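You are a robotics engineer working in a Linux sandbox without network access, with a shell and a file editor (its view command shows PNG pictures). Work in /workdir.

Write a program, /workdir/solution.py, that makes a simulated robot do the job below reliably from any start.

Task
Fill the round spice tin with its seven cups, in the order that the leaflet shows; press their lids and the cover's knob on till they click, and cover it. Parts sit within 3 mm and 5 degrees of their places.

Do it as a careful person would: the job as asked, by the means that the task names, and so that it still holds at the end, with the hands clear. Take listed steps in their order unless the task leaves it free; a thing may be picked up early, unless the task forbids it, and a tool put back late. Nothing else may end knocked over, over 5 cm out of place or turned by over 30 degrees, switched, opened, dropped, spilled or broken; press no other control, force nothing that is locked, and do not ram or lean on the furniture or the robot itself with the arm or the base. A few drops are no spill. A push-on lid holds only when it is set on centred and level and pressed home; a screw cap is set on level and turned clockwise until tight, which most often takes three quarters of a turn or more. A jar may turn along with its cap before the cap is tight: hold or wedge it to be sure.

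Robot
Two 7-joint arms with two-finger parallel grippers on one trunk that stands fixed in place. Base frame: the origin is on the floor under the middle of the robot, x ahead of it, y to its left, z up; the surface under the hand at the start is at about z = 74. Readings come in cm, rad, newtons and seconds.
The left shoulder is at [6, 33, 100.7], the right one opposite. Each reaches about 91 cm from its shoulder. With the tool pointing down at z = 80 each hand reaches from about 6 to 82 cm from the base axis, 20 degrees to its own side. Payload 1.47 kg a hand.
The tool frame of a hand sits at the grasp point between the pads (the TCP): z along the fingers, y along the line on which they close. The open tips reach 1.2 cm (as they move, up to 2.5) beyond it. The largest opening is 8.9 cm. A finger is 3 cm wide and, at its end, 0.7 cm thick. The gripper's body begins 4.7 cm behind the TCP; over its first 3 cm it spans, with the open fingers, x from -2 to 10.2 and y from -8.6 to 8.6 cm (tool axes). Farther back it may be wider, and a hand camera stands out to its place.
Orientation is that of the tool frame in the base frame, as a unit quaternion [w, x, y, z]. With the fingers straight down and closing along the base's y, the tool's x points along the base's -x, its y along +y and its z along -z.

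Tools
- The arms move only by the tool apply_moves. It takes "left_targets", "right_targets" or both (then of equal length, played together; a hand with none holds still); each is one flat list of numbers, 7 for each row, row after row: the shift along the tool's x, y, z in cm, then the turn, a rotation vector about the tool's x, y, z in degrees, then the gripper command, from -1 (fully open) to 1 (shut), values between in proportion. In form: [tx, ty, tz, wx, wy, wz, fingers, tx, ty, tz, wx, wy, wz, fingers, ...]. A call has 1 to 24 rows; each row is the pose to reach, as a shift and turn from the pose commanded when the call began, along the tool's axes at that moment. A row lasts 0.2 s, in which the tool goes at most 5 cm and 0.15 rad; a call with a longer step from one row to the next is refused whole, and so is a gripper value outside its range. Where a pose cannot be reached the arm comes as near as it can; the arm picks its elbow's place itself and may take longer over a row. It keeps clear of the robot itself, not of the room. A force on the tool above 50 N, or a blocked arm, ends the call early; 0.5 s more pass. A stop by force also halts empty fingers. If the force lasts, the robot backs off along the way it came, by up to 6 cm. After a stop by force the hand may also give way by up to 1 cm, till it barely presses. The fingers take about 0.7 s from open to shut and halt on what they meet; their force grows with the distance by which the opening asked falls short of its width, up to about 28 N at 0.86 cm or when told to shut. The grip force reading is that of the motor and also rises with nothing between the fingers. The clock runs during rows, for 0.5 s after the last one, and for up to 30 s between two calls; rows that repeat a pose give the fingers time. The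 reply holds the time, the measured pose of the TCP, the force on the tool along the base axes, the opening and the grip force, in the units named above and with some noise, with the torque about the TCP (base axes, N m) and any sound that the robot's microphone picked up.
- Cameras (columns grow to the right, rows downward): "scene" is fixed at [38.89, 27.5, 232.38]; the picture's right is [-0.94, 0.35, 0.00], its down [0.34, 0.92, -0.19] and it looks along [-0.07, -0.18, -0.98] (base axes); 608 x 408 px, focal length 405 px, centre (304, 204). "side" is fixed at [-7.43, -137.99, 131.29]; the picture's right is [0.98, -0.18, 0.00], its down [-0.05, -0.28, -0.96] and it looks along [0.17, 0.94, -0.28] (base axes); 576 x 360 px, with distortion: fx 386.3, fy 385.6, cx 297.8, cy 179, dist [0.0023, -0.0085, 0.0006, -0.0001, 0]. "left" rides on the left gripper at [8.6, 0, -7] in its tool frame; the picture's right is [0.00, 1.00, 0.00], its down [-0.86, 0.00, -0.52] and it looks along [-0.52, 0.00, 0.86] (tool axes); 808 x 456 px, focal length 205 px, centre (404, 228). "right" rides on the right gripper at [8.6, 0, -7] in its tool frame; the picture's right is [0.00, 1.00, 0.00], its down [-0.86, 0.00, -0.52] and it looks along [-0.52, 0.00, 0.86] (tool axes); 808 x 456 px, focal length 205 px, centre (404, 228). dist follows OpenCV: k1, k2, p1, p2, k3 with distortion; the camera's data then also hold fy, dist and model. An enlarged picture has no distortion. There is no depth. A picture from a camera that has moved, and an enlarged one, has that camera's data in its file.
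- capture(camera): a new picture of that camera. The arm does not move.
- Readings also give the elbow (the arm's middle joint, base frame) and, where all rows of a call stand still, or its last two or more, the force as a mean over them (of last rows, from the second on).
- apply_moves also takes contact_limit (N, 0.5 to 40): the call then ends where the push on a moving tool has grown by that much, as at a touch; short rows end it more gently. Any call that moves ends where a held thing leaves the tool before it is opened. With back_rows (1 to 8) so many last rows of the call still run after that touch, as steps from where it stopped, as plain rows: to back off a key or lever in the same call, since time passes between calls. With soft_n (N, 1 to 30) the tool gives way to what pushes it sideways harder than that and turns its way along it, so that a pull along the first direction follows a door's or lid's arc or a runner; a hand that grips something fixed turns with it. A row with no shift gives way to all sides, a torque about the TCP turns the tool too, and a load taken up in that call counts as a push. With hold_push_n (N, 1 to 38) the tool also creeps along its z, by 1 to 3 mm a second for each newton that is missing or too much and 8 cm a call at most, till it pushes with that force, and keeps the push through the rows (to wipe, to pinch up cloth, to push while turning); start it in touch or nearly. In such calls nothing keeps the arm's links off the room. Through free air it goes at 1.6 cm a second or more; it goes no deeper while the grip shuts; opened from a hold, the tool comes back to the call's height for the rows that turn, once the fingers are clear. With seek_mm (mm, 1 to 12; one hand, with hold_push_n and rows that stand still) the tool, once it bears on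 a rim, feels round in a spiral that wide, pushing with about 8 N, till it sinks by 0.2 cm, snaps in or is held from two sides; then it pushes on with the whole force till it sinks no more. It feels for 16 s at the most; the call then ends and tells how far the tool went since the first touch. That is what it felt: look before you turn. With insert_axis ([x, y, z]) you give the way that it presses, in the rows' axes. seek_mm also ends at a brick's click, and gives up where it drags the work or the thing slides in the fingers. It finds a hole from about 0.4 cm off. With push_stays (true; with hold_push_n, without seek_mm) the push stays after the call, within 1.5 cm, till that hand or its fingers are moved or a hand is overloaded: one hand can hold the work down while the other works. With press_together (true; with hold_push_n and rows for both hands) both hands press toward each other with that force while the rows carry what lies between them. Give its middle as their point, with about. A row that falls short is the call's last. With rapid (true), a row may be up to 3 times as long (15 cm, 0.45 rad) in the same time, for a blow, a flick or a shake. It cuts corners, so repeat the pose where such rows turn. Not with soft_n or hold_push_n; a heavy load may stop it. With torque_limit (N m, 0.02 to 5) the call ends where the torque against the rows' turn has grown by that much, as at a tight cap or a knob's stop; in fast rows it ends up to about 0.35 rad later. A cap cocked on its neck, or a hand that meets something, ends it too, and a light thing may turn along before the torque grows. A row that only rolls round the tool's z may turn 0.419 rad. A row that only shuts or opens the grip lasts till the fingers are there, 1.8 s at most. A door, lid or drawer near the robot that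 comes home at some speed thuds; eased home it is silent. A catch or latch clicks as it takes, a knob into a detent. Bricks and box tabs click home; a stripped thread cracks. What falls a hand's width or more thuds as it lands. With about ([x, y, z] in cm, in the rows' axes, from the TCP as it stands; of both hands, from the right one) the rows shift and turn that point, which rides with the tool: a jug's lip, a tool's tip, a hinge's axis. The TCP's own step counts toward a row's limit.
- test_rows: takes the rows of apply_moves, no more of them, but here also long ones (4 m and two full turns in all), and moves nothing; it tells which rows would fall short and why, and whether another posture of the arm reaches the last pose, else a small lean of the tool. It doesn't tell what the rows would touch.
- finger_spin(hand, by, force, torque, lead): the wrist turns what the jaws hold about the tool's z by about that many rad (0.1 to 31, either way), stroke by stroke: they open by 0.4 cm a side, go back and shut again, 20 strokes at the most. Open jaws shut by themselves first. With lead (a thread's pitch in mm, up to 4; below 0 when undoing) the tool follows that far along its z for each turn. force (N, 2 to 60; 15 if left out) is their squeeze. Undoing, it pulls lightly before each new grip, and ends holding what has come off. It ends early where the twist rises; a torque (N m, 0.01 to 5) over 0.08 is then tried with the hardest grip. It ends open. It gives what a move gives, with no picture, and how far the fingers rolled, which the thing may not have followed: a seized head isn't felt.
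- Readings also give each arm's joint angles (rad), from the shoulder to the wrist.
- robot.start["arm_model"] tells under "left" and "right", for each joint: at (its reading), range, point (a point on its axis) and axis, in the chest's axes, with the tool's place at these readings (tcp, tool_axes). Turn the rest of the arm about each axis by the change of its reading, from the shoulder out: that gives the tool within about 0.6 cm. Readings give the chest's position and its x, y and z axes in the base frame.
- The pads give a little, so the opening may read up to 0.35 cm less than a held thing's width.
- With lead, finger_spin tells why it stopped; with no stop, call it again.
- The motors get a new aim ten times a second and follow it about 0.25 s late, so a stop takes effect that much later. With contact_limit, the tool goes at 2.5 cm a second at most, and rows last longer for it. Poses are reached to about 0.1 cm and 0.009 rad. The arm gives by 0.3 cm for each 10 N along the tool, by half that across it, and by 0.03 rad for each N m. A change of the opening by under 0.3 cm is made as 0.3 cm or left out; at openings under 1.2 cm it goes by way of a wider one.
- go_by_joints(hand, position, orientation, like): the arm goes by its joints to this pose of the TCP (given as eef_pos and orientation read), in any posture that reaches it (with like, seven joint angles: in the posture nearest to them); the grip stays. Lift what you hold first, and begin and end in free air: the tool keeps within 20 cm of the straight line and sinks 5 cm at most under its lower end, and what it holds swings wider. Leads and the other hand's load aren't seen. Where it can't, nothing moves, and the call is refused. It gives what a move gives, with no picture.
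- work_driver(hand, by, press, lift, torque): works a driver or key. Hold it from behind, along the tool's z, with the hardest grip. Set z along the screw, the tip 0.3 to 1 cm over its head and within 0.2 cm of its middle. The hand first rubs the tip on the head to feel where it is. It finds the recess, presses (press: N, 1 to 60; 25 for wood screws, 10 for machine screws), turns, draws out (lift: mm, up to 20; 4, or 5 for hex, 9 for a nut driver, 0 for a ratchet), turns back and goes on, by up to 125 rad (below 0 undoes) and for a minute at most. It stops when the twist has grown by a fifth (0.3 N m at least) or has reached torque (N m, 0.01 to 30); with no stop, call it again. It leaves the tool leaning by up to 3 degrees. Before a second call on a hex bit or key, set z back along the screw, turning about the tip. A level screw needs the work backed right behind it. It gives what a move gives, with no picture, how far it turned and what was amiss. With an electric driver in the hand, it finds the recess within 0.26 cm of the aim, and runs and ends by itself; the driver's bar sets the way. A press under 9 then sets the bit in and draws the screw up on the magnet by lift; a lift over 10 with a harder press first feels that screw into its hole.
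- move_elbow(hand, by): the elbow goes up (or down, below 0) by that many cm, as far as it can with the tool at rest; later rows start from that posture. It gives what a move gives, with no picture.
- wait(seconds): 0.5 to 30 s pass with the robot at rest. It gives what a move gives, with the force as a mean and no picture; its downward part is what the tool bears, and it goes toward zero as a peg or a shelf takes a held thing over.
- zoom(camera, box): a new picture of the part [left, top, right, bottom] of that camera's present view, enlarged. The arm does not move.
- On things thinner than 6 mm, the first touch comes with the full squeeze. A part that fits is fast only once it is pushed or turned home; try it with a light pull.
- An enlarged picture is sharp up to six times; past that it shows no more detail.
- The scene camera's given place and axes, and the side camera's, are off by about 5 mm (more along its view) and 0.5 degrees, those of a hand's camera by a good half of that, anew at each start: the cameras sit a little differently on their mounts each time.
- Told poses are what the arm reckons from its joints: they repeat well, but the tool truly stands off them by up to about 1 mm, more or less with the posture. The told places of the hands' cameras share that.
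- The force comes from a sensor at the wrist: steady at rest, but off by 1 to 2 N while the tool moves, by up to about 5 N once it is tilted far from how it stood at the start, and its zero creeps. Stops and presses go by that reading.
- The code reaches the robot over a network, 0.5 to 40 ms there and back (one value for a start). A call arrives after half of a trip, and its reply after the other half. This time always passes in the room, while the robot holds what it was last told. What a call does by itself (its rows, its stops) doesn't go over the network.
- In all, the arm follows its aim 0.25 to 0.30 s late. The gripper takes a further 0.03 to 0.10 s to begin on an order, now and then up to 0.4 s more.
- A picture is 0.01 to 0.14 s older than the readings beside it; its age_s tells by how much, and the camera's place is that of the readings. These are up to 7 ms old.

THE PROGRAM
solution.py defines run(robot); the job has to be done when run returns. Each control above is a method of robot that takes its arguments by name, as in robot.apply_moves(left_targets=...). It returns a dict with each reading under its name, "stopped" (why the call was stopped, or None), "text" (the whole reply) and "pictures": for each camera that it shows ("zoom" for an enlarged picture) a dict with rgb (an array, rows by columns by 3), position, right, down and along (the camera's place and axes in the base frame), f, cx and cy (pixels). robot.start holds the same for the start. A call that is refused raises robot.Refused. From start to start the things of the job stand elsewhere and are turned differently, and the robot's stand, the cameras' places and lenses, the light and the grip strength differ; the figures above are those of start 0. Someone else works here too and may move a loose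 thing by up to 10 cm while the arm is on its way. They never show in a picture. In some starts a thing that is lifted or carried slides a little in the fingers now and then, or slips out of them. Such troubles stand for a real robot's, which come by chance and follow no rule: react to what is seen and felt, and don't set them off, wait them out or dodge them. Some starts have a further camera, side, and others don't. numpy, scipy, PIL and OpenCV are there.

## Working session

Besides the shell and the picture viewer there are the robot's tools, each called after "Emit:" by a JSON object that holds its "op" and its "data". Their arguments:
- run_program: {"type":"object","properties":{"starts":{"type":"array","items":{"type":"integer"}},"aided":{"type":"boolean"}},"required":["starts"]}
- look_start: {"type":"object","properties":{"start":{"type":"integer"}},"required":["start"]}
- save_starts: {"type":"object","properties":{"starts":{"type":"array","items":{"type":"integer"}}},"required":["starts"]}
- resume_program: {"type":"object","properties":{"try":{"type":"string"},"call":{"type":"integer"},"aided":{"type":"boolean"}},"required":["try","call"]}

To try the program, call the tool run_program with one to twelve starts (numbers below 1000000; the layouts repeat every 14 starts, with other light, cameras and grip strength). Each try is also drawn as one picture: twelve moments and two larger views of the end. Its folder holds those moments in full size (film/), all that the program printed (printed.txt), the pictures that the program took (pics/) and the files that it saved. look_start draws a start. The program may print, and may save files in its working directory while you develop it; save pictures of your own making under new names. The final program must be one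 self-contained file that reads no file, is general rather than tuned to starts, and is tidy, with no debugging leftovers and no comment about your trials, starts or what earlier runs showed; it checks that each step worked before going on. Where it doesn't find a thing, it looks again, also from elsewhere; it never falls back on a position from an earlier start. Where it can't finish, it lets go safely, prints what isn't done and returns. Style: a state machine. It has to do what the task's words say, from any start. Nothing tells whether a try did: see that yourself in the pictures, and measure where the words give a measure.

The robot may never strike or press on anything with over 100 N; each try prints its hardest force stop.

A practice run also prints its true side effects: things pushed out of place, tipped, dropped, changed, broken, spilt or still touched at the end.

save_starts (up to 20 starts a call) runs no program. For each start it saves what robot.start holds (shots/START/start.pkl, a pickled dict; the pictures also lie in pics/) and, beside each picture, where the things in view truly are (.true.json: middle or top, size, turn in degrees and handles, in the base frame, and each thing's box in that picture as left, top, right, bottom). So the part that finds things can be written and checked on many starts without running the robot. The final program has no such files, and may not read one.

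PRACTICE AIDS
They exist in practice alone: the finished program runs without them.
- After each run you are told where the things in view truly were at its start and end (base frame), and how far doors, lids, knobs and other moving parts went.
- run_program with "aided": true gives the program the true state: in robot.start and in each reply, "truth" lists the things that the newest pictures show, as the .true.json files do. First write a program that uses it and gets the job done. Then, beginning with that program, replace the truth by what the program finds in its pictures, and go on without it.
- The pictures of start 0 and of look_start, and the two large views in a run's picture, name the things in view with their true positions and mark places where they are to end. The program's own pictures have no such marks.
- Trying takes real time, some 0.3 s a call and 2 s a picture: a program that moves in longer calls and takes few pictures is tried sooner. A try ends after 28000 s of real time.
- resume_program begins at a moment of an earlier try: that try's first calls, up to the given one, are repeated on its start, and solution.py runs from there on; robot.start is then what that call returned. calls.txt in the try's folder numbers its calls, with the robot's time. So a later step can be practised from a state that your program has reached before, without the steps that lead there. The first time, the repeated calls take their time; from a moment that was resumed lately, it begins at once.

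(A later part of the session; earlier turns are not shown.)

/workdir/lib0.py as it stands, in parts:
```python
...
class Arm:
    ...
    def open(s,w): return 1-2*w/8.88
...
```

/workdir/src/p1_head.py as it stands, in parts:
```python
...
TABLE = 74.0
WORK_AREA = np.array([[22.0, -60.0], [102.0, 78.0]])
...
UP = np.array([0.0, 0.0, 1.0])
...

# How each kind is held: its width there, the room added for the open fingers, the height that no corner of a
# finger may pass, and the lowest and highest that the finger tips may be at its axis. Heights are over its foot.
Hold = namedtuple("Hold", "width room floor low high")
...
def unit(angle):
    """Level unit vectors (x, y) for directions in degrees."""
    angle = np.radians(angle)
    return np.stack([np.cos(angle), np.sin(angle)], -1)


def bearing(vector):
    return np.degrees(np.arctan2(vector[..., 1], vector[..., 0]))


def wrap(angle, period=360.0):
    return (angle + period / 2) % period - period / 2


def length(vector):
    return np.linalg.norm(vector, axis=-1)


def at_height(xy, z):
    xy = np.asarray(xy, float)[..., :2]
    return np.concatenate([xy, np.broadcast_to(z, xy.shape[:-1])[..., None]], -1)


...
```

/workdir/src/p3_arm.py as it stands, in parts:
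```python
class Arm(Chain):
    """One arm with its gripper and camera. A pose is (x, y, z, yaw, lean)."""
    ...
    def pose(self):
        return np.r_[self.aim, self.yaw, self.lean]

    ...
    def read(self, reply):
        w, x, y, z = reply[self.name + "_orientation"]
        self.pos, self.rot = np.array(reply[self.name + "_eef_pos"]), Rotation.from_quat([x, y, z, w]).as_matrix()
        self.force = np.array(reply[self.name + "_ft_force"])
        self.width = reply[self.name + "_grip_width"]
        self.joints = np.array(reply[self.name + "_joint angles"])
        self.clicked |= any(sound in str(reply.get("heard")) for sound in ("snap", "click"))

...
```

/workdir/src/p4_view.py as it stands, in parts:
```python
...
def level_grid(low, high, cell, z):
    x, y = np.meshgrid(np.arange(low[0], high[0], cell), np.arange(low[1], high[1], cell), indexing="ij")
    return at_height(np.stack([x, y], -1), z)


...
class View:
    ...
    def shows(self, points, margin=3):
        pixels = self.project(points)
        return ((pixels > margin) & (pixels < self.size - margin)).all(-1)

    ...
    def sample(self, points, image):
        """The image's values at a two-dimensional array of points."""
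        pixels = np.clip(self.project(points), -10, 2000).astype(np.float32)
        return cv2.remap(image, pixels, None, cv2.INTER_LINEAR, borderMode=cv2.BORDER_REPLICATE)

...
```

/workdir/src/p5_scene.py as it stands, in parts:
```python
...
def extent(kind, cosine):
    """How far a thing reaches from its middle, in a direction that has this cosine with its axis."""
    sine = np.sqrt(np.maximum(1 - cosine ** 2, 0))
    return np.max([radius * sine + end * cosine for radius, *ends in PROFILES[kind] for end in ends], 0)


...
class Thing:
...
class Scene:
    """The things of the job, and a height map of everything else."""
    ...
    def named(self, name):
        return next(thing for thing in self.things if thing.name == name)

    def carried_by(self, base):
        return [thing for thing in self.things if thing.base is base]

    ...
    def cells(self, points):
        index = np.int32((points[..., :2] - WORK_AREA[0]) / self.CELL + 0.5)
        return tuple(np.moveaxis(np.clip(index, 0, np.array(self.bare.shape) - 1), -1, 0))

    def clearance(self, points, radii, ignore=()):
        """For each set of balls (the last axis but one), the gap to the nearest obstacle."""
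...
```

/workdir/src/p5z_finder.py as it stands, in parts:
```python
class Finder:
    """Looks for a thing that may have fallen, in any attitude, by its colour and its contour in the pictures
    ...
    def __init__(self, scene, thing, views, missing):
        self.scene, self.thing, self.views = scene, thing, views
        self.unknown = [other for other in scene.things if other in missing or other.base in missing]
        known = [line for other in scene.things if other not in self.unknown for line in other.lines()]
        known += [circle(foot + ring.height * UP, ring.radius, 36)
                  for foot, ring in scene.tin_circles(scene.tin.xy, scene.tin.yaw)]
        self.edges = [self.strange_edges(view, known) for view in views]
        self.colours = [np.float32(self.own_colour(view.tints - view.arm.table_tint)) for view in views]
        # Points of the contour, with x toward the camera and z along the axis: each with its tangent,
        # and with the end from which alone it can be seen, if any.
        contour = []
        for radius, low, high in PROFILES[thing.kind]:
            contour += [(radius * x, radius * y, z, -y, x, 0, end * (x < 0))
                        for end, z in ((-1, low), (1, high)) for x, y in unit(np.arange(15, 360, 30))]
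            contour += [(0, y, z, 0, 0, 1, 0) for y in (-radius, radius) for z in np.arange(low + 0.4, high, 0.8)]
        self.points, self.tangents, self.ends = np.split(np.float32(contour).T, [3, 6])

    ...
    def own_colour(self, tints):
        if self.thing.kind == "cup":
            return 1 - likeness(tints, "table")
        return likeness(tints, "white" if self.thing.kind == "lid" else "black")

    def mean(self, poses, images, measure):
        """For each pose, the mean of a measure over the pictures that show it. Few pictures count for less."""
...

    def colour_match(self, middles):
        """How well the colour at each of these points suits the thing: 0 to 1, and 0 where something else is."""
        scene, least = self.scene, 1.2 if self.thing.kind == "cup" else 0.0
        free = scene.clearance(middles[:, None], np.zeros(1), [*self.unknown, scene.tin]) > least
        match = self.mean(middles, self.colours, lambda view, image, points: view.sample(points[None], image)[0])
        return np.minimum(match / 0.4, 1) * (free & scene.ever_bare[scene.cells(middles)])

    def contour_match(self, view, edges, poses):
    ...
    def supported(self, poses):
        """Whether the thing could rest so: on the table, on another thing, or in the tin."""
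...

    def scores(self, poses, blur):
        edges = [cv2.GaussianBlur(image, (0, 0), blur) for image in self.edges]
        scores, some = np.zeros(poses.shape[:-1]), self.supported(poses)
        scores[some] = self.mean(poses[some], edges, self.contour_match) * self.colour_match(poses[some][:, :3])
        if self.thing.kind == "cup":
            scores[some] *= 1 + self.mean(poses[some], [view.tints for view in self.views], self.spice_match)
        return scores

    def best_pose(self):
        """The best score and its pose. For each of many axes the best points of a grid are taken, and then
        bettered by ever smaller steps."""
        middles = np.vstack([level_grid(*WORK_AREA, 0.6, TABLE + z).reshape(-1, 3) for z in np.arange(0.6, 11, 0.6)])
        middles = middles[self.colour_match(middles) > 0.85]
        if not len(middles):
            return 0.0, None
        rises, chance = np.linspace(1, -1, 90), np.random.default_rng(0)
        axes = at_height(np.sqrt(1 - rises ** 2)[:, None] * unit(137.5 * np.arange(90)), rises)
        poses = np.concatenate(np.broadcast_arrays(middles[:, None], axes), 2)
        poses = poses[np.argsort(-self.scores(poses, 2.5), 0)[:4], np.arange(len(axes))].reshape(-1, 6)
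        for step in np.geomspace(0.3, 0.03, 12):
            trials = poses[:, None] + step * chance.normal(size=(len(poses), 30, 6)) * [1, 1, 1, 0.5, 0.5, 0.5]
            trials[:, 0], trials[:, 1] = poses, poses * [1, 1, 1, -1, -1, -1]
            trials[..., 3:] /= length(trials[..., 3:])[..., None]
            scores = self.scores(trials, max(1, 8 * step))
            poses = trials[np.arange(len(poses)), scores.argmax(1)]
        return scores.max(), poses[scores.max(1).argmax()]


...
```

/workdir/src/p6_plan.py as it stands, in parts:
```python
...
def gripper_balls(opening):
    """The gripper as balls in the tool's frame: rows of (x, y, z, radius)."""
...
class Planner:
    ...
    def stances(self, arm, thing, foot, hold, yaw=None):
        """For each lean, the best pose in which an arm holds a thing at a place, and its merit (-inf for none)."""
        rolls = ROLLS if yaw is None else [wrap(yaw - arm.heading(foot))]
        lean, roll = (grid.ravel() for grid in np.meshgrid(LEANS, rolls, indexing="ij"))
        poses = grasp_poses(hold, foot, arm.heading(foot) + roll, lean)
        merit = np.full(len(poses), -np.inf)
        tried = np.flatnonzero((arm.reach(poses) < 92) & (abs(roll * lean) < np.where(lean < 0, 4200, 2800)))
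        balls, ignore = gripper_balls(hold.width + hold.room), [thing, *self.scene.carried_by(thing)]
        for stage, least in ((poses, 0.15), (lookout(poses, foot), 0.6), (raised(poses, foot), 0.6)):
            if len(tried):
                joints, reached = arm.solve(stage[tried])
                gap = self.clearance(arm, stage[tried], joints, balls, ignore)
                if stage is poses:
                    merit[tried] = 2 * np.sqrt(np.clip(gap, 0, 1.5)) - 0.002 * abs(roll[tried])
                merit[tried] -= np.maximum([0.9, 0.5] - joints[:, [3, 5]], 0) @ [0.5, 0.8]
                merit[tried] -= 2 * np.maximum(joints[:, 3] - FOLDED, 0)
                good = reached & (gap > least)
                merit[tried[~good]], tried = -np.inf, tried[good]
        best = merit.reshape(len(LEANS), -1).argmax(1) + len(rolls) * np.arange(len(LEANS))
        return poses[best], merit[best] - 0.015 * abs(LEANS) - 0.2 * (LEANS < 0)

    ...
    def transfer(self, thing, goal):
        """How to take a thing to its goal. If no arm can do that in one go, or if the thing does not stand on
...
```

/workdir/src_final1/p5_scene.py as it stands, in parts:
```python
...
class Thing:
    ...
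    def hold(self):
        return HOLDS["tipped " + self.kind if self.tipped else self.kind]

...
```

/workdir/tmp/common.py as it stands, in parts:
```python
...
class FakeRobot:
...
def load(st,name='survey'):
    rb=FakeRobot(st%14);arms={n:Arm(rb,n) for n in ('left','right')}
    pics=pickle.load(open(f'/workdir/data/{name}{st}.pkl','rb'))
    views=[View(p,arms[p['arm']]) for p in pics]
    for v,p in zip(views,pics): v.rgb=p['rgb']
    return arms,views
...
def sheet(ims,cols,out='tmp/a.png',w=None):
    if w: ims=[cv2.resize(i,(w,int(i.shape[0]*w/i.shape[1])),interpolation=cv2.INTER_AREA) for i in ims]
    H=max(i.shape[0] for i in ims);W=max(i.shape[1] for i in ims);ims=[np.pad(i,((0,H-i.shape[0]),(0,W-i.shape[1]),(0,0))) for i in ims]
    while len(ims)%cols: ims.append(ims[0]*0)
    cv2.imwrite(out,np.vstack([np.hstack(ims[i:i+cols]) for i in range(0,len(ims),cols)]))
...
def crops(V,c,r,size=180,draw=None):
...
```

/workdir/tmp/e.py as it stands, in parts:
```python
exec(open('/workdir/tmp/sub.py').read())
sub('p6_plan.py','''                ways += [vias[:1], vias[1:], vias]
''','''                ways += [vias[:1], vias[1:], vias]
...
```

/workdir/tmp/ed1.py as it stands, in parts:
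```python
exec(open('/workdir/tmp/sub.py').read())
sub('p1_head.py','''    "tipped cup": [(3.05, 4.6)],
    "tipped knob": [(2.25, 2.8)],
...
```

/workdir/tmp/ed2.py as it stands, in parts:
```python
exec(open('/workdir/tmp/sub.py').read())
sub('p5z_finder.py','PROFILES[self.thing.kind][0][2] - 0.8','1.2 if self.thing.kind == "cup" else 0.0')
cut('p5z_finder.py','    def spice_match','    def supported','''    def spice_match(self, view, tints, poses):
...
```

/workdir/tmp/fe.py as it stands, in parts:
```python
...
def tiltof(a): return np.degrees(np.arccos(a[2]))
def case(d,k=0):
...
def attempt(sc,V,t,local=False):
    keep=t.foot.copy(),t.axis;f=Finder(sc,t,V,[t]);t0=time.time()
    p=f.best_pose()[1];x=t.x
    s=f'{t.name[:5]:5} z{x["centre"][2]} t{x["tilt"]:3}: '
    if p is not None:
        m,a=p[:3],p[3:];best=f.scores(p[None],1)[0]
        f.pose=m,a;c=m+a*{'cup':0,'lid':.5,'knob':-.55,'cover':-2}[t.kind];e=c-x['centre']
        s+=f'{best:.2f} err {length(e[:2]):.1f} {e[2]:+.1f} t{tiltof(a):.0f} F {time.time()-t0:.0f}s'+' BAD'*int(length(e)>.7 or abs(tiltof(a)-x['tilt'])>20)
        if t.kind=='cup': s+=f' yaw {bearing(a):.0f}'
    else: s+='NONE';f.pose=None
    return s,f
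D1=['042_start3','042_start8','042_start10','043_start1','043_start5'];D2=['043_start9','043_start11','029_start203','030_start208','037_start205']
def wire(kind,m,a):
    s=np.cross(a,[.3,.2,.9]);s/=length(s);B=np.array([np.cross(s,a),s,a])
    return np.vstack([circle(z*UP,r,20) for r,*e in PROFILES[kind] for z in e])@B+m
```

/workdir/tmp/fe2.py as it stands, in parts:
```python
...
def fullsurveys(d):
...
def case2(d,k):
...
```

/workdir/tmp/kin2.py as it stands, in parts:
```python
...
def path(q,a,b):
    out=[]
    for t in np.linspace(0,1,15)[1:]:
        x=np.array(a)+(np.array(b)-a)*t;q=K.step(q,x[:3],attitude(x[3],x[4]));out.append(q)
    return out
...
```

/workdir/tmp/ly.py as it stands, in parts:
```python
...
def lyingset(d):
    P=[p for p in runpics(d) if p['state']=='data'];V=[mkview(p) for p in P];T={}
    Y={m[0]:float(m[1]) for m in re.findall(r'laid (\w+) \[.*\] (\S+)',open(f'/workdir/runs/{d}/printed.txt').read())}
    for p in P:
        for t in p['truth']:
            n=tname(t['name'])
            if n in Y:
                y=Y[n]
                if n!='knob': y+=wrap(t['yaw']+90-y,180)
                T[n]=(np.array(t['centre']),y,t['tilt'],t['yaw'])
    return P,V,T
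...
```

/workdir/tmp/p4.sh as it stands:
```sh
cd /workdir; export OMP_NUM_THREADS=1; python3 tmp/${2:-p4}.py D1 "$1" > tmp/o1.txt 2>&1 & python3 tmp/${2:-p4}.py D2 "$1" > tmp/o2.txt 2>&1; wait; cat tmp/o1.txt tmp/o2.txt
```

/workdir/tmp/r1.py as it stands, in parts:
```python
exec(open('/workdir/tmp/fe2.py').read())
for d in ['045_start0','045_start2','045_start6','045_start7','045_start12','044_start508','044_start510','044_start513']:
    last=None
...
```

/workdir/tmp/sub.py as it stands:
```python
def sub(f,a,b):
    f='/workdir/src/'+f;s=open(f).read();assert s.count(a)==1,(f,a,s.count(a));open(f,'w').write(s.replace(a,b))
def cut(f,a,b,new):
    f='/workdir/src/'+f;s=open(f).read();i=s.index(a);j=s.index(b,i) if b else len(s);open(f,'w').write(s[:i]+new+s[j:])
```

```bash
cd /workdir && cat > tmp/r2.py <<'EOF'
exec(open('/workdir/tmp/fe2.py').read())
import resource
ims=[]
for d,k in [('045_start12',5),('045_start12',6),('045_start7',3)]:
    sc,V=case2(d,k);t=next(t for t in sc.things[1:] if t.odd);print(t.x)
    s,f=attempt(sc,V,t);print(s,resource.getrusage(0).ru_maxrss/1e3)
    c=np.array(t.x['centre']);W=sorted([v for v in V if v.shows(c,15)],key=lambda v:length(v.told_place-c))[:8]
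    ims+=crops(W,c,4.5,220,wire('lid',*f.pose))[:4]+crops(W,c,4.5,220)[:8]
sheet(ims,6)
EOF
python3 tmp/r2.py
```

```text
{'name': 'window cup lid', 'centre': [60.0, 4.4, 78.5], 'size': [5.2, 5.1, 2.0], 'yaw': -125.0, 'tilt': 39, 'foot_top_z': [75.5, 81.5]}
lid   z78.5 t 39: 0.19 err 0.4 +0.7 t167 F 14s BAD 963.204
{'name': 'window cup lid', 'centre': [59.8, 3.7, 78.6], 'size': [5.2, 5.1, 2.0], 'yaw': 169.0, 'tilt': 89, 'foot_top_z': [75.5, 81.7]}
lid   z78.6 t 89: 0.18 err 39.7 -3.1 t165 F 14s BAD 1359.58
{'name': 'window cup lid', 'centre': [67.5, 7.8, 79.7], 'size': [5.2, 5.1, 2.0], 'yaw': -35.0, 'tilt': 149, 'foot_top_z': [77.1, 82.2]}
lid   z79.7 t149: 0.31 err 0.1 +0.2 t147 F 16s 1359.58
```

View /workdir/tmp/a.png

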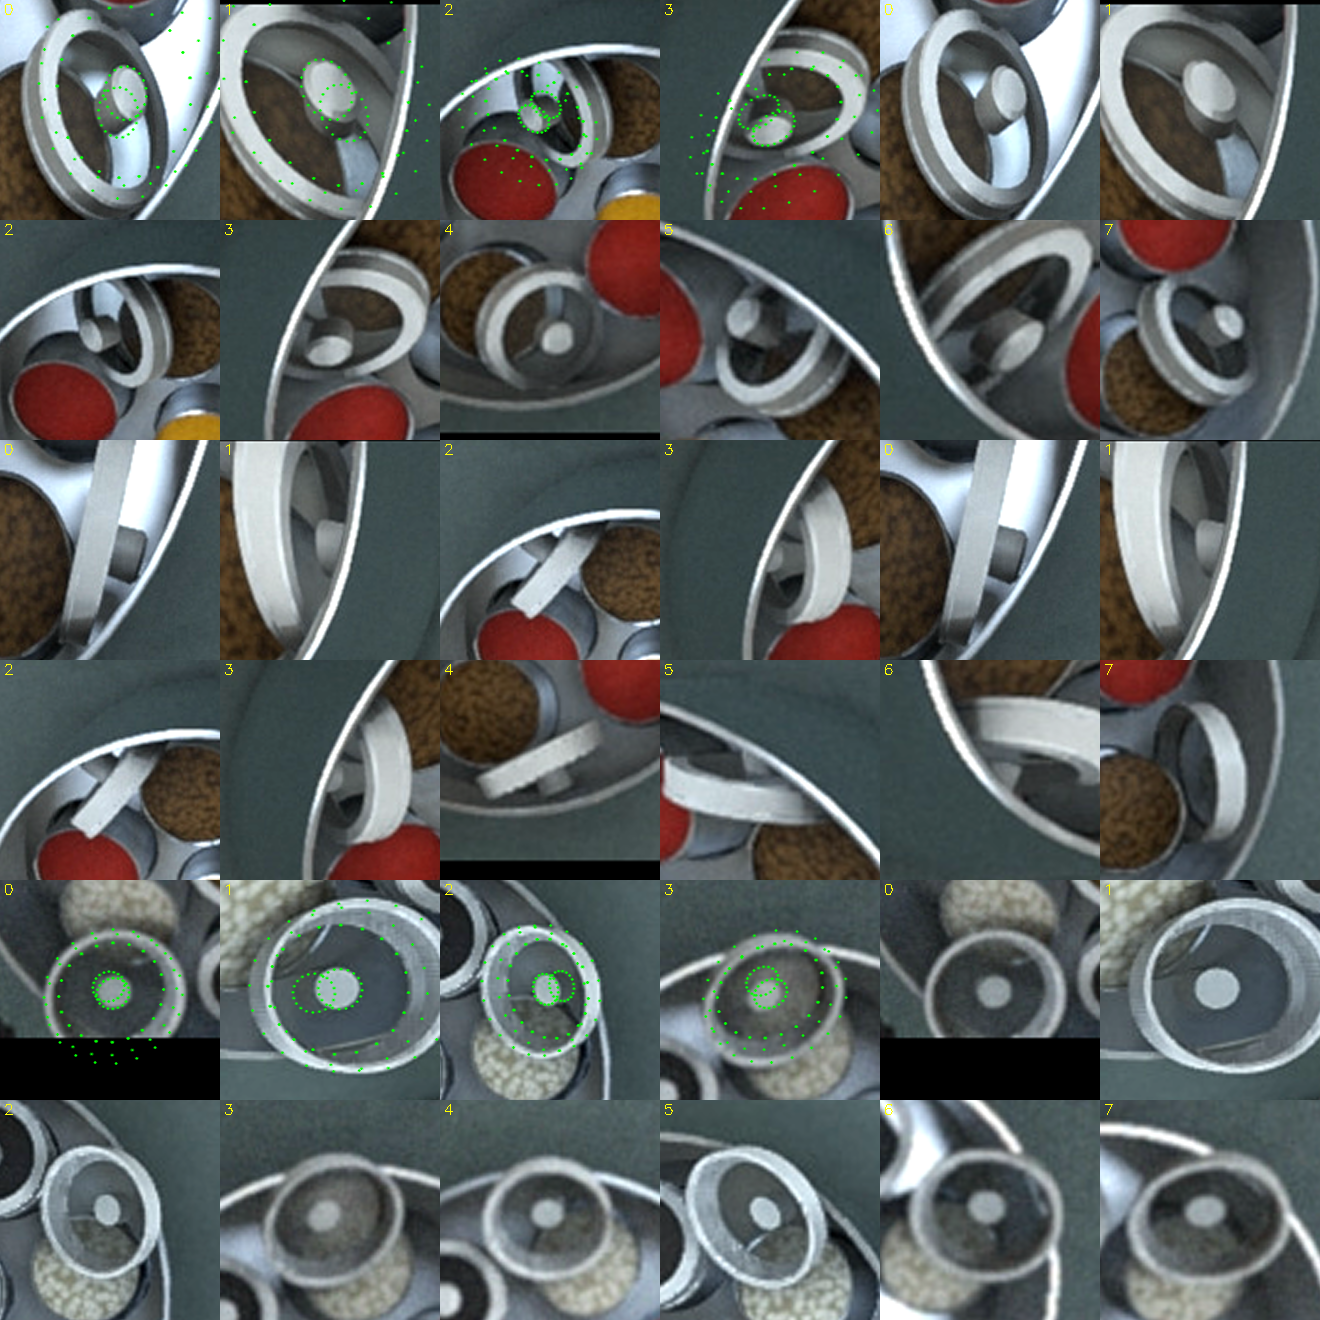

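```bash
cd /workdir && cat > tmp/r3.py <<'EOF'
exec(open('/workdir/tmp/fe2.py').read())
ims=[]
for d,k in [('045_start12',5),('045_start12',6)]:
    sc,V=case2(d,k);t=next(t for t in sc.things[1:] if t.odd);f=Finder(sc,t,V,[t]);r=np.random.default_rng(0);c=np.array(t.x['centre']);tl=np.radians(t.x['tilt'])
    ax=at_height(np.sin(tl)*unit(np.arange(0,360,5)),np.cos(tl));P=np.c_[c-.5*ax,ax]
    for step in np.geomspace(.15,.02,8):
        T=P[:,None]+step*r.normal(size=(len(P),30,6))*[1,1,1,.3,.3,.3];T[:,0]=P;T[...,3:]/=length(T[...,3:])[...,None]
        E=[cv2.GaussianBlur(e,(0,0),max(1,8*step)) for e in f.edges]
        s=f.mean(T.reshape(-1,6),E,f.contour_match).reshape(len(P),-1);P=T[np.arange(len(P)),s.argmax(1)]
    p=P[s.max(1).argmax()];print(p,tiltof(p[3:]),s.max(),'sup',f.supported(p[None]),'col',f.colour_match(p[None,:3]+np.outer([0,.5,1,1.3],p[3:])))
    print('raw',f.mean(p[None,:3]+np.outer([0,.5,1,1.3],p[3:]),f.colours,lambda view, image, points: view.sample(points[None], image)[0]))
    print(np.array([v.sample((p[:3]+p[3:])[None,None],v.tints)[0,0]-v.arm.table_tint for v in V if v.shows(p[:3],10)]).T)
    W=sorted([v for v in V if v.shows(c,15)],key=lambda v:length(v.told_place-c))[:6]
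    ims+=crops(W,c,4.5,220,wire('lid',p[:3],p[3:]))
sheet(ims,6)
EOF
python3 tmp/r3.py
```

```text
[59.8   4.72 78.12  0.29 -0.58  0.76] 40.18572119871291 0.27108276528971537 sup [ True] col [0.   0.89 1.   1.  ]
raw [0.15 0.36 0.76 0.9 ]
[[ 0.44  0.19  0.42  0.82  0.95  0.35  0.62  0.6   0.81  0.76  0.65  0.21  0.76  0.07  0.72 -0.2   0.5   0.74  0.67]
 [ 0.1   0.12  0.1   0.1   0.1   0.1   0.11  0.11  0.11  0.1   0.11  0.1   0.11  0.11  0.12  0.12  0.1   0.1   0.11]
 [ 0.02 -0.02  0.01  0.02  0.01  0.01  0.02  0.03  0.03  0.02  0.02  0.02  0.01  0.    0.01  0.01  0.03  0.03  0.01]]
[59.88  4.17 78.75 -0.24 -0.97  0.02] 88.86934238769612 0.16569487005472183 sup [ True] col [1. 1. 1. 1.]
raw [0.43 0.56 0.51 0.42]
[[ 0.09  0.85  0.6   0.34  0.26  0.16  0.21 -0.13  0.27  1.22 -0.26  0.74  0.25  0.78  0.88 -0.01 -0.22  0.86  0.25]
 [ 0.08  0.11  0.09  0.09  0.1   0.08  0.06 -0.05  0.1   0.14 -0.01  0.06  0.08  0.11  0.1  -0.01 -0.05  0.09  0.11]
 [ 0.05  0.02  0.02  0.04  0.02  0.04  0.04  0.04  0.02  0.01  0.03  0.04  0.06  0.01  0.01  0.04  0.05  0.03  0.02]]
```

```bash
cd /workdir && grep -H -E "left the tool|do not hold|not hold|slipped|lost" runs/*/printed.txt | grep -v "^runs/04[0-3]" | sed 's#runs/##; s#/printed.txt##; s/the held thing left the tool/LEFT/; s/arm was stopped//' | cut -c1-130 | awk '{k=$1; sub(/:.*/,"",k); c[k]++; if (c[k]<=3) print}' | tail -60
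```

```text
005_start0:t=83.0 left p=[55.85 -4.   87.79] err [-0.15  0.   -0.21] [-0.24  0.08  0.16] f=[-0.3 -0.2  0. ] tq=[ 0.05 -0.04  0.01]
012_start5:[call 177] In carry: the right  on its way: stopped (right hand): LEFT; the commanded pose is now the measured one.
013_start9:[call 220] In carry: the right  (right hand): LEFT; the commanded pose is now the measured one.
019_start3:[call 838] In grasp: the right  in row 5 (right hand): LEFT.
019_start9:[call 245] In carry: the right  (right hand): LEFT.
019_start9:[call 481] In carry: the left  (left hand): LEFT.
020_start210:[call 308] In grasp: the right  in row 5 (right hand): LEFT.
021_start2:urad the right  in row 5 (right hand): LEFT
022_start200:[call 137] In grasp: the right  in row 5 (right hand): LEFT.
023_start301:In carry: the right  (right hand): LEFT.
023_start303:In grasp: the right  in row 5 (right hand): LEFT.
023_start303:In grasp: the left  in row 5 (left hand): LEFT.
023_start304:In grasp: the left  in row 5 (left hand): LEFT.
023_start304:In grasp: the left  in row 5 (left hand): LEFT.
023_start305:In grasp: the right  in row 4 (right hand): LEFT.
023_start306:In grasp: the right  in row 5 (right hand): LEFT.
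023_start307:In grasp: the right  in row 5 (right hand): LEFT.
023_start307:In grasp: the left  in row 5 (left hand): LEFT.
024_start205:turmeric the fingers do not hold the turmeric
025_start304:[call 265] In grasp: the left  in row 5 (left hand): LEFT.
025_start305:[call 139] In grasp: the right  in row 5 (right hand): LEFT.
027_start304:[call 379] In grasp: the right  in row 5 (right hand): LEFT.
033_start400:[call 474] In grasp: the right  in row 5 (right hand): LEFT.
037_start205:[call 368] In grasp: the right  in row 5 (right hand): LEFT.
037_start205:[call 906] In grasp: the right  in row 5 (right hand): LEFT.
037_start205:[call 1027] In carry: the left  (left hand): LEFT.
038_start508:In carry: the right  (right hand): LEFT.
038_start510:In grasp: the left  in row 5 (left hand): LEFT.
038_start510:In grasp: the fingers do not hold the lid.
038_start510:In grasp: the fingers do not hold the lid.
038_start513:In grasp: the left  in row 5 (left hand): LEFT.
038_start513:In carry: the right  (right hand): LEFT.
038_start513:In grasp: the fingers do not hold the knob.
044_start508:[call 192] In grasp: the left  in row 5 (left hand): LEFT.
044_start510:[call 130] In carry: the left  (left hand): LEFT.
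044_start510:[call 415] In grasp: the left  in row 5 (left hand): LEFT.
045_start0:[call 1724] In grasp: the left  in row 5 (left hand): LEFT.
045_start12:[call 440] In carry: the left  (left hand): LEFT.
045_start12:[call 636] In grasp: the right  in row 5 (right hand): LEFT.
045_start12:[call 879] In carry: the fingers do not hold the lid.
045_start2:[call 575] In grasp: the left  in row 5 (left hand): LEFT.
045_start7:[call 945] In put_aside: the left  in row 1 (left hand): LEFT.
```

```bash
cd /workdir && cp -r src src_v26 && python3 - <<'EOF'
exec(open('/workdir/tmp/sub.py').read())
print(open('/workdir/tmp/sub.py').read())
F='p5z_finder.py'
import inspect
sub(F,'''        self.colours = [np.float32(self.own_colour(view.tints - view.arm.table_tint)) for view in views]
''','''        self.colours = [np.uint8(255 * self.own_colour(view.tints - view.arm.table_tint)) for view in views]
        self.core, self.core_radius = CORES[thing.kind]
''')
sub(F,'''    def colour_match(self, middles):
        """How well the colour at each of these points suits the thing: 0 to 1, and 0 where something else is."""
        scene, least = self.scene, 1.2 if self.thing.kind == "cup" else 0.0
        free = scene.clearance(middles[:, None], np.zeros(1), [*self.unknown, scene.tin]) > least
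        match = self.mean(middles, self.colours, lambda view, image, points: view.sample(points[None], image)[0])
        return np.minimum(match / 0.4, 1) * (free & scene.ever_bare[scene.cells(middles)])
''','''    def colour_match(self, cores):
        """How well the colour at each of these points suits the thing's core: 0 to 1, and 0 where something else is."""
        scene = self.scene
        free = scene.clearance(cores[:, None], np.zeros(1), [*self.unknown, scene.tin]) > self.core_radius
        match = self.mean(cores, self.colours, lambda view, image, points: view.sample(points[None], image)[0] / 255)
        return np.minimum(match / 0.4, 1) * (free & scene.ever_bare[scene.cells(cores)])
''')
cut(F,'    def scores(self, poses, blur):','''        for step in np.geomspace''','''    def scores(self, poses, edges):
        scores, some = np.zeros(poses.shape[:-1]), self.supported(poses)
        poses = poses[some]
        scores[some] = self.mean(poses, edges, self.contour_match)
        scores[some] *= self.colour_match(poses[:, :3] + self.core * poses[:, 3:])
        if self.thing.kind == "cup":
            scores[some] *= 1 + self.mean(poses, [view.tints for view in self.views], self.spice_match)
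        return scores

    def blurred(self, width):
        return [cv2.GaussianBlur(image, (0, 0), width) for image in self.edges]

    def best_pose(self):
        """The best score and its pose. For each of many axes the best points of a grid are taken, and then
        bettered by ever smaller steps."""
        grids = (level_grid(*WORK_AREA, 0.6, TABLE + z).reshape(-1, 3) for z in np.arange(0.6, 11, 0.6))
        cores = np.vstack([grid[self.colour_match(grid) > 0.85] for grid in grids])
        if not len(cores):
            return 0.0, None
        rises, chance, edges, poses = np.linspace(1, -1, 90), np.random.default_rng(0), self.blurred(2.5), []
        for axis in at_height(np.sqrt(1 - rises ** 2)[:, None] * unit(137.5 * np.arange(90)), rises):
            trials = np.c_[cores - self.core * axis, np.tile(axis, (len(cores), 1))]
            poses += list(trials[np.argsort(-self.scores(trials, edges))[:4]])
        poses = np.array(poses)
''')
sub(F,"self.scores(trials, max(1, 8 * step))","self.scores(trials, self.blurred(max(1, 8 * step)))")
sub('p1_head.py','''
# How each kind is held''','''# A ball within each that shows its colour from all sides: how far along the axis it lies, and its radius.
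CORES = {"cup": (0.0, 1.2), "lid": (1.0, 0.45), "knob": (0.0, 0.45), "cover": (0.0, 0.45)}

# How each kind is held''')
EOF
sed -n 84,118p src/p5z_finder.py; sed -i 's/f.scores(p\[None\],1)/f.scores(p[None],f.blurred(1))/' tmp/fe.py; cat tmp/o3.txt | head -22
```

```text
def sub(f,a,b):
    f='/workdir/src/'+f;s=open(f).read();assert s.count(a)==1,(f,a,s.count(a));open(f,'w').write(s.replace(a,b))
def cut(f,a,b,new):
    f='/workdir/src/'+f;s=open(f).read();i=s.index(a);j=s.index(b,i) if b else len(s);open(f,'w').write(s[:i]+new+s[j:])

                support = np.maximum(support, below * (other.top[2] - TABLE))
        in_tin = length(xy - self.scene.tin.xy) < RINGS["tin"].radius
        return np.where(in_tin, (height > 2.2) & (lowest > 0.2), (lowest > -0.4) & (lowest < support + 0.5))

    def scores(self, poses, edges):
        scores, some = np.zeros(poses.shape[:-1]), self.supported(poses)
        poses = poses[some]
        scores[some] = self.mean(poses, edges, self.contour_match)
        scores[some] *= self.colour_match(poses[:, :3] + self.core * poses[:, 3:])
        if self.thing.kind == "cup":
            scores[some] *= 1 + self.mean(poses, [view.tints for view in self.views], self.spice_match)
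        return scores

    def blurred(self, width):
        return [cv2.GaussianBlur(image, (0, 0), width) for image in self.edges]

    def best_pose(self):
        """The best score and its pose. For each of many axes the best points of a grid are taken, and then
        bettered by ever smaller steps."""
        grids = (level_grid(*WORK_AREA, 0.6, TABLE + z).reshape(-1, 3) for z in np.arange(0.6, 11, 0.6))
        cores = np.vstack([grid[self.colour_match(grid) > 0.85] for grid in grids])
        if not len(cores):
            return 0.0, None
        rises, chance, edges, poses = np.linspace(1, -1, 90), np.random.default_rng(0), self.blurred(2.5), []
        for axis in at_height(np.sqrt(1 - rises ** 2)[:, None] * unit(137.5 * np.arange(90)), rises):
            trials = np.c_[cores - self.core * axis, np.tile(axis, (len(cores), 1))]
            poses += list(trials[np.argsort(-self.scores(trials, edges))[:4]])
        poses = np.array(poses)
        for step in np.geomspace(0.3, 0.03, 12):
            trials = poses[:, None] + step * chance.normal(size=(len(poses), 30, 6)) * [1, 1, 1, 0.5, 0.5, 0.5]
            trials[:, 0], trials[:, 1] = poses, poses * [1, 1, 1, -1, -1, -1]
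            trials[..., 3:] /= length(trials[..., 3:])[..., None]
            scores = self.scores(trials, self.blurred(max(1, 8 * step)))
            poses = trials[np.arange(len(poses)), scores.argmax(1)]
        return scores.max(), poses[scores.max(1).argmax()]
tmp/p4.sh: line 1: 10331 Killed                     python3 tmp/${2:-p4}.py D2 "$1" > tmp/o2.txt 2>&1
042_start3
    turme z76.4 t  0: 0.24 err 0.8 +0.4 t16 F 32s BAD yaw -81
    masoo z80.1 t 30: 0.35 err 0.1 +0.0 t29 F 37s yaw 69
    carda z80.1 t 59: 0.29 err 0.0 -0.0 t59 F 41s yaw -68
    cumin z77.3 t  0: 0.50 err 0.0 +0.0 t3 F 62s yaw 121
    lid   z76.3 t  0: 0.41 err 0.0 +0.0 t1 F 21s
    knob  z75.3 t 76: 0.24 err 0.1 +0.1 t77 F 14s
042_start8
    turme z76.4 t  0: 0.20 err 1.3 +0.6 t24 F 44s BAD yaw -5
    masoo z77.3 t  0: 0.53 err 0.1 -0.2 t6 F 51s yaw 62
    carda z77.3 t 57: 0.25 err 0.0 -0.1 t59 F 34s yaw 33
    cumin z80.7 t 90: 0.23 err 0.0 -0.0 t87 F 39s yaw 53
    lid   z75.1 t153: 0.55 err 0.1 +0.2 t149 F 27s
042_start10
    turme z76.4 t  0: 0.32 err 0.3 +0.3 t8 F 72s yaw -126
    chill z77.4 t125: 0.16 err 0.0 +0.0 t122 F 36s yaw 122
    urad  z78.4 t 91: 0.27 err 0.2 -0.0 t88 F 34s yaw -2
    lid   z76.3 t  0: 0.52 err 0.1 -0.0 t1 F 19s
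    knob  z75.4 t 93: 0.13 err 32.3 -0.2 t63 F 13s BAD
043_start1
    chill z76.4 t  0: 0.37 err 0.1 -0.0 t4 F 32s yaw -50
```

```bash
cd /workdir && grep -n CORES src/*.py && mkdir -p data/cases && cat > tmp/r4.py <<'EOF'
exec(open('/workdir/tmp/fe2.py').read())
import resource
KINDS=['lid','knob']
D1=['042_start3','042_start8','042_start10','043_start1','043_start5',('045_start0',5),('045_start0',6)]
D2=['043_start9','043_start11',('045_start12',5),('045_start12',6),('045_start12',7),('045_start7',3),('045_start7',4),('045_start6',4),('045_start6',5)]
exec(sys.argv[2])
class Big(Thing):
    body=[(3.6,7)]
for d in eval(sys.argv[1]):
    sc=V=f=None
    sc,V=case(d) if isinstance(d,str) else case2(*d)
    for t in sc.things[1:]:
        if t.odd: t.axis=np.array([.7,0,.7])
        if t.odd and length(t.xy-sc.tin.xy)>10: t.__class__=Big
    print(d,int(resource.getrusage(0).ru_maxrss/1e3));out={}
    for i,t in enumerate(sc.things):
        if i and t.x and t.kind in KINDS and t.odd:
            s,f=attempt(sc,V,t);print('   ',s,flush=True)
            if 'BAD' not in s: out[i]=f.pose
            f=None
    pickle.dump(([(t.kind,t.name,t.foot,sc.things.index(t.base) if t.base else None,t.axis,t.yaw) for t in sc.things],out,sc.bare,sc.ever_bare,sc.room),open('data/cases/%s.pkl'%(d if isinstance(d,str) else '%s_%d'%d),'wb'))
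EOF
sh tmp/p4.sh "" r4
```

```text
src/p1_head.py:75:CORES = {"cup": (0.0, 1.2), "lid": (1.0, 0.45), "knob": (0.0, 0.45), "cover": (0.0, 0.45)}
src/p5z_finder.py:15:        self.core, self.core_radius = CORES[thing.kind]
042_start3 555
    lid   z76.3 t  0: 0.41 err 0.0 +0.0 t1 F 17s
    knob  z75.3 t 76: 0.24 err 0.1 +0.1 t77 F 9s
042_start8 643
    lid   z75.1 t153: 0.55 err 0.0 +0.1 t150 F 15s
042_start10 645
    lid   z76.3 t  0: 0.52 err 0.1 -0.0 t1 F 14s
    knob  z75.4 t 93: 0.12 err 53.5 +1.0 t107 F 11s BAD
043_start1 647
    lid   z75.0 t180: 0.56 err 0.0 +0.1 t178 F 15s
    lid   z78.6 t100: 0.17 err 0.1 +0.0 t100 F 16s
    lid   z79.6 t  0: 0.29 err 0.1 -0.0 t1 F 17s
    knob  z79.1 t 54: 0.12 err 0.1 -0.0 t55 F 10s
043_start5 651
    lid   z78.3 t116: 0.18 err 0.1 +0.4 t118 F 11s
    lid   z75.0 t180: 0.58 err 0.1 +0.1 t178 F 12s
    lid   z79.4 t  0: 0.33 err 0.2 +0.0 t0 F 13s
    knob  z78.4 t  9: 0.14 err 0.2 +0.1 t10 F 9s
('045_start0', 5) 651
    knob  z75.3 t180: 0.28 err 0.0 -0.1 t173 F 10s
('045_start0', 6) 682
    knob  z75.3 t 78: 0.25 err 0.1 +0.1 t81 F 12s
043_start9 556
    lid   z78.9 t 20: 0.34 err 0.1 +0.1 t24 F 17s
    lid   z78.9 t141: 0.23 err 0.1 -0.1 t141 F 15s
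    lid   z75.0 t180: 0.61 err 0.1 +0.2 t177 F 17s
    knob  z78.6 t118: 0.11 err 12.3 +1.1 t80 F 11s BAD
043_start11 641
    lid   z79.4 t  0: 0.36 err 0.0 +0.0 t2 F 14s
    lid   z80.5 t 29: 0.35 err 0.0 +0.1 t28 F 14s
    lid   z75.1 t152: 0.45 err 0.1 +0.0 t153 F 13s
    knob  z78.7 t 56: 0.12 err 0.0 +0.0 t56 F 10s
('045_start12', 5) 647
    lid   z78.5 t 39: 0.27 err 0.1 +0.0 t40 F 14s
('045_start12', 6) 685
    lid   z78.6 t 89: 0.16 err 0.1 +0.2 t89 F 13s
('045_start12', 7) 685
    lid   z75.0 t180: 0.58 err 0.0 +0.2 t177 F 13s
    lid   z78.6 t 89: 0.17 err 0.1 +0.2 t89 F 15s
('045_start7', 3) 685
    lid   z79.7 t149: 0.31 err 0.1 +0.2 t147 F 15s
('045_start7', 4) 712
    lid   z75.1 t153: 0.34 err 0.2 +0.1 t152 F 13s
('045_start6', 4) 713
    knob  z75.3 t180: 0.42 err 0.2 +0.1 t178 F 11s
('045_start6', 5) 713
    knob  z75.3 t 76: 0.25 err 0.1 +0.0 t75 F 11s
```

```bash
cd /workdir && cat > tmp/r5.py <<'EOF'
exec(open('/workdir/tmp/fe2.py').read())
ims=[]
for d in ['042_start10','043_start9']:
    sc=V=f=None
    sc,V=case(d);t=sc.named('knob');f=Finder(sc,t,V,[t]);r=np.random.default_rng(0);c=np.array(t.x['centre']);tl=np.radians(t.x['tilt']);print(t.x,sc.tin.xy)
    ax=at_height(np.sin(tl)*unit(np.arange(0,360,5)),np.cos(tl));P=np.c_[c+.55*ax,ax]
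    for step in np.geomspace(.1,.02,8):
        T=P[:,None]+step*r.normal(size=(len(P),30,6))*[1,1,1,.3,.3,.3];T[:,0]=P;T[...,3:]/=length(T[...,3:])[...,None]
        s=f.mean(T.reshape(-1,6),f.blurred(1),f.contour_match).reshape(len(P),-1);P=T[np.arange(len(P)),s.argmax(1)]
    p=P[s.max(1).argmax()];print(p,tiltof(p[3:]),s.max(),'sup',f.supported(p[None]),'col',f.colour_match(p[None,:3]))
    raw=lambda p:f.mean(p[None,:3],f.colours,lambda view, image, points: view.sample(points[None], image)[0]/255)
    s,q=f.best_pose();print('raw',raw(p),'best',s,q,raw(q))
    for p in (p,q):
        c=p[:3];W=sorted([v for v in V if v.shows(c,15)],key=lambda v:length(v.told_place-c));print(len(W))
        ims+=(crops(W[:6],c,4,170,wire('knob',p[:3],p[3:]))+[np.zeros((170,170,3),np.uint8)]*6)[:6]
sheet(ims,6)
EOF
python3 tmp/r5.py
```

```text
{'name': 'black cover knob', 'centre': [49.4, 62.4, 75.4], 'size': [2.8, 2.8, 2.7], 'yaw': 171.0, 'tilt': 93, 'foot_top_z': [73.3, 77.5]} [63.15 18.04]
[49.32 61.46 75.19  0.05 -1.   -0.08] 94.82730479567587 0.02332199054459731 sup [ True] col [0.]
raw [0.05] best 0.12520425712379316 [69.82 13.5  76.2  -0.78  0.56 -0.28] [0.5]
4
16
{'name': 'black cover knob', 'centre': [57.7, 14.4, 78.6], 'size': [2.8, 2.8, 2.7], 'yaw': 157.0, 'tilt': 118, 'foot_top_z': [76.5, 80.8]} [61.59 14.17]
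[57.57 13.94 78.3  -0.45 -0.76 -0.48] 118.40968553724267 0.10604919169686343 sup [ True] col [1.]
raw [0.84] best 0.11047435156069696 [70.56 14.86 79.81  0.98  0.02  0.17] [0.56]
17
14
```

View /workdir/tmp/a.png

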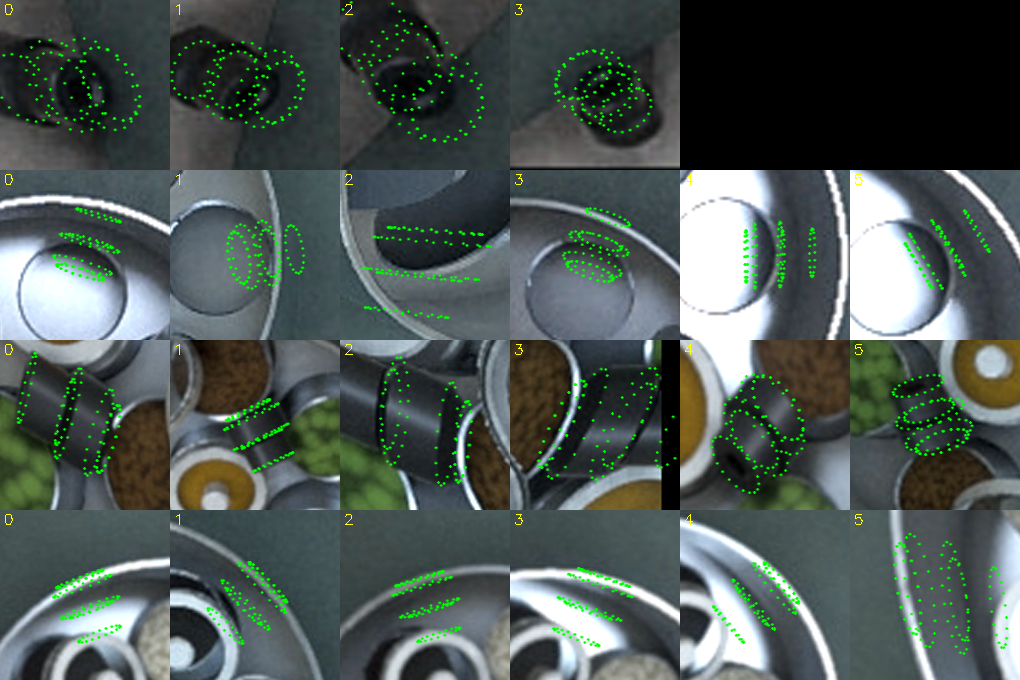

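```bash
cd /workdir && cat > tmp/r6.py <<'EOF'
exec(open('/workdir/tmp/fe.py').read())
F=sorted(glob.glob('data/cases/*.pkl'))
for fn in F[int(sys.argv[1][1])-1::2]:
    T,out,bare,ever,room=pickle.load(open(fn,'rb'));sc=Scene.__new__(Scene);sc.bare,sc.ever_bare,sc.room=bare,ever,room
    st=int(fn.split('start')[1].split('.')[0].split('_')[0]);rb=FakeRobot(st%14);pl=Planner([Arm(rb,'left'),Arm(rb,'right')]);pl.scene=sc
    for i,(m,a) in out.items():
        th=[Thing(k,n,f.copy(),axis=ax,yaw=y) for k,n,f,b,ax,y in T]
        for t,x in zip(th,T): t.base=None if x[3] is None else th[x[3]]
        t=th[i];sc.things=[o for o in th if o is t or not o.fallen or o.kind=='cover'];sc.tin,sc.cover=sc.named('tin'),sc.named('cover')
        if tiltof(a)<9 or not eval(sys.argv[2] or '1'): continue
        t.foot,t.axis=m-extent(t.kind,-a[2])*UP,a
        if t.foot[2]<74.5: t.foot[2]=74
        t0=time.time()
        try: r=pl.transfer(t,at_height(sc.tin.xy,78));s=f'{r.arm.name[0]} yaw {wrap(r.pick[3]-bearing(a)):.0f} lean {r.pick[4]:.0f}>{r.place[4]:.0f} w {r.hold.width:.1f}+{r.hold.room} tips {t.foot[2]+r.hold.low-m[2]:+.1f}'
        except Trouble as e: s='NONE'
        print(os.path.basename(fn)[:-4],t.kind,f't{tiltof(a):.0f} z{m[2]:.1f} r{length(m[:2]-sc.tin.xy):.1f} out {wrap(bearing(a)-bearing(m[:2]-sc.tin.xy)):.0f}:',s,f'{time.time()-t0:.0f}s',flush=True)
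EOF
python3 - <<'EOF'
exec(open('/workdir/tmp/sub.py').read())
F='p6_plan.py'
sub(F,'''        balls, ignore = gripper_balls(hold.width + hold.room), [thing, *self.scene.carried_by(thing)]
        for stage''','''        balls, ignore = gripper_balls(hold.width + hold.room), [thing, *self.scene.carried_by(thing)]
        if thing.astray:
            balls = np.vstack([balls, gripper_balls(hold.width + 0.3)])
        for stage''')
EOF
sh tmp/p4.sh "" r6
```

```text
042_start8 lid t150 z75.7 r37.8 out -29: r yaw -45 lean -25>55 w 5.1+0.8 tips -0.6 9s
043_start11 lid t28 z80.1 r7.5 out 180: l yaw -180 lean 40>12 w 5.1+2.0 tips -0.6 7s
043_start11 lid t153 z75.6 r21.0 out -142: r yaw 0 lean -32>48 w 5.1+2.0 tips -0.6 10s
043_start11 knob t56 z79.0 r3.3 out 113: l yaw -0 lean 0>48 w 2.8+2.0 tips -0.1 7s
043_start9 lid t24 z78.6 r5.2 out -136: l yaw 165 lean 0>-25 w 5.1+2.0 tips +0.0 5s
043_start9 lid t141 z79.2 r7.2 out -178: NONE 3s
043_start9 lid t177 z75.7 r19.7 out -81: l yaw 0 lean -32>48 w 5.1+2.0 tips -0.7 8s
045_start0_6 knob t81 z75.5 r29.2 out 8: r yaw 0 lean -18>48 w 2.8+2.0 tips -0.8 10s
045_start12_6 lid t89 z78.8 r7.3 out 21: NONE 4s
045_start6_4 knob t178 z74.8 r25.3 out 168: l yaw -165 lean 48>-32 w 2.8+2.0 tips -0.5 6s
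045_start7_3 lid t147 z80.3 r7.7 out -4: r yaw -75 lean -32>48 w 4.8+2.0 tips -0.6 7s
042_start3 knob t77 z75.5 r19.8 out -124: l yaw 0 lean -32>40 w 2.8+2.0 tips -0.8 5s
043_start1 lid t178 z75.6 r22.3 out -100: r yaw -165 lean 55>-32 w 5.1+2.0 tips -0.6 6s
043_start1 lid t100 z78.7 r8.4 out -175: NONE 3s
043_start1 knob t55 z79.4 r3.8 out 110: r yaw 0 lean -6>48 w 2.8+0.8 tips -0.1 7s
043_start5 lid t118 z78.9 r7.8 out 175: NONE 3s
043_start5 lid t178 z75.6 r32.1 out -114: r yaw -150 lean 55>-32 w 5.1+2.0 tips -0.6 7s
043_start5 knob t10 z79.1 r3.6 out -77: l yaw 0 lean 0>12 w 2.8+2.0 tips +0.1 6s
045_start0_5 knob t173 z74.6 r23.2 out -178: NONE 3s
045_start12_5 lid t40 z78.1 r6.9 out 63: NONE 4s
045_start12_7 lid t177 z75.7 r37.7 out 119: l yaw 0 lean -32>48 w 5.1+2.0 tips -0.7 10s
045_start12_7 lid t89 z78.8 r7.9 out 20: NONE 4s
045_start6_5 knob t75 z75.5 r33.0 out -134: r yaw 0 lean -25>48 w 2.8+2.0 tips -0.7 10s
045_start7_4 lid t152 z75.7 r10.9 out -114: NONE 4s
```

```bash
cd /workdir && awk '$1>=828 && $1<=848 && $1 ~ /^[0-9]+$/' runs/045_start7/log.txt | cut -c1-230 | sed 's/ q \[[^]]*\]//' ; ls runs/045_start7/film; python3 - <<'EOF'
exec(open('/workdir/tmp/fe2.py').read())
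S=fullsurveys('045_start7')
for k in (3,4,5):
    R=S[k];print(k,{(x['name'],tuple(x['centre']),x['yaw']) for p in R for x in p['truth'] if 'tin' in x['name']},R[0]['things'][-1])
EOF
```

```text
828 zoom right [167, 0, 641, 268]
829 1294.6 go_by r [64.62, 0.91, 98.85] f [0.5, -0.1, 0.6] tq [0.02, 0.06, -0.01] w 8.88   
830 1296.2 go_by r [63.36, 1.84, 93.54] f [0.9, -0.5, -0.4] tq [0.07, 0.11, 0.0] w 8.88   
831 1297.6 go_by r [61.71, 2.83, 87.55] f [1.0, -0.6, -0.1] tq [0.08, 0.11, 0.05] w 8.88   
832 1299.0 go_by r [67.4, 6.82, 86.59] f [0.6, -0.5, 0.1] tq [0.07, 0.05, 0.03] w 8.88   
833 1300.6 apply r [67.38, 6.83, 86.57] f [0.8, -0.7, -0.1] tq [0.11, 0.07, 0.04] w 7.0   
834 1304.5 apply r [67.41, 6.75, 84.15] f [0.7, -0.3, 0.1] tq [0.05, 0.05, 0.05] w 7.0   
835 1308.5 apply r [67.37, 6.78, 81.6] f [0.9, -0.3, 0.0] tq [0.05, 0.09, 0.06] w 7.0   
836 1309.7 apply r [67.38, 7.01, 81.94] f [-0.4, 0.7, 3.4] tq [0.16, 0.12, -0.23] w 1.32   
837 1310.8 apply r [67.48, 6.76, 86.48] f [2.1, -0.5, -5.2] tq [-0.05, -0.15, 0.05] w 1.36   
838 1312.3 go_by r [59.86, 3.84, 86.44] f [2.0, 0.0, -5.4] tq [0.1, -0.01, -0.03] w 1.32   
839 1314.1 go_by r [38.42, 9.22, 86.53] f [0.4, 0.1, 0.4] tq [0.01, 0.04, 0.0] w 1.0   
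840 1316.0 go_by r [23.55, 7.36, 86.41] f [-0.3, 0.5, 1.5] tq [-0.05, 0.1, -0.04] w 1.0   
841 1317.4 apply r [30.81, 7.49, 86.46] f [-0.5, 0.3, 1.5] tq [-0.03, 0.09, -0.02] w 1.0   
842 1318.8 apply r [30.87, 7.46, 85.8] f [0.3, 0.0, 2.1] tq [-0.03, 0.14, -0.01] w 1.0 stopped in row 4 (right hand): the force on the tool changed by as much as   
843 1319.7 apply r [30.89, 7.46, 85.79] f [0.1, 0.0, 2.2] tq [-0.02, 0.11, -0.01] w 1.0 stopped in row 2 (right hand): the force on the tool changed by as much as   
844 1321.3 apply r [30.89, 7.46, 85.79] f [0.0, 0.1, 1.9] tq [-0.06, 0.11, -0.05] w 1.0   
845 1323.0 go_by r [41.03, 9.78, 86.0] f [0.4, 0.0, 0.8] tq [0.02, 0.07, -0.01] w 1.0   
846 1324.8 go_by r [60.56, 8.72, 86.46] f [0.8, -0.7, -0.1] tq [0.1, 0.09, 0.01] w 1.0   
847 1325.9 go_by r [67.4, 6.76, 86.66] f [1.1, -0.5, -0.3] tq [0.07, 0.11, 0.07] w 1.0   
848 1329.4 apply r [67.41, 6.8, 83.68] f [0.7, -0.6, 0.2] tq [0.06, 0.06, 0.05] w 1.0   
00_0s.png
01_84s.png
02_233s.png
03_439s.png
04_807s.png
05_1142s.png
06_1790s.png
07_2439s.png
08_2997s.png
09_3498s.png
10_4308s.png
11_4944s.png
3 set() ('tin', 'tin', array([59.77, 10.02, 74.  ]), None, False, np.float64(0.5016477398558683))
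4 set() ('tin', 'tin', array([59.78,  9.94, 74.  ]), None, False, np.float64(-0.3576410170119064))
5 set() ('tin', 'tin', array([39.57,  4.14, 74.  ]), None, False, np.float64(-19.966307320513373))
```

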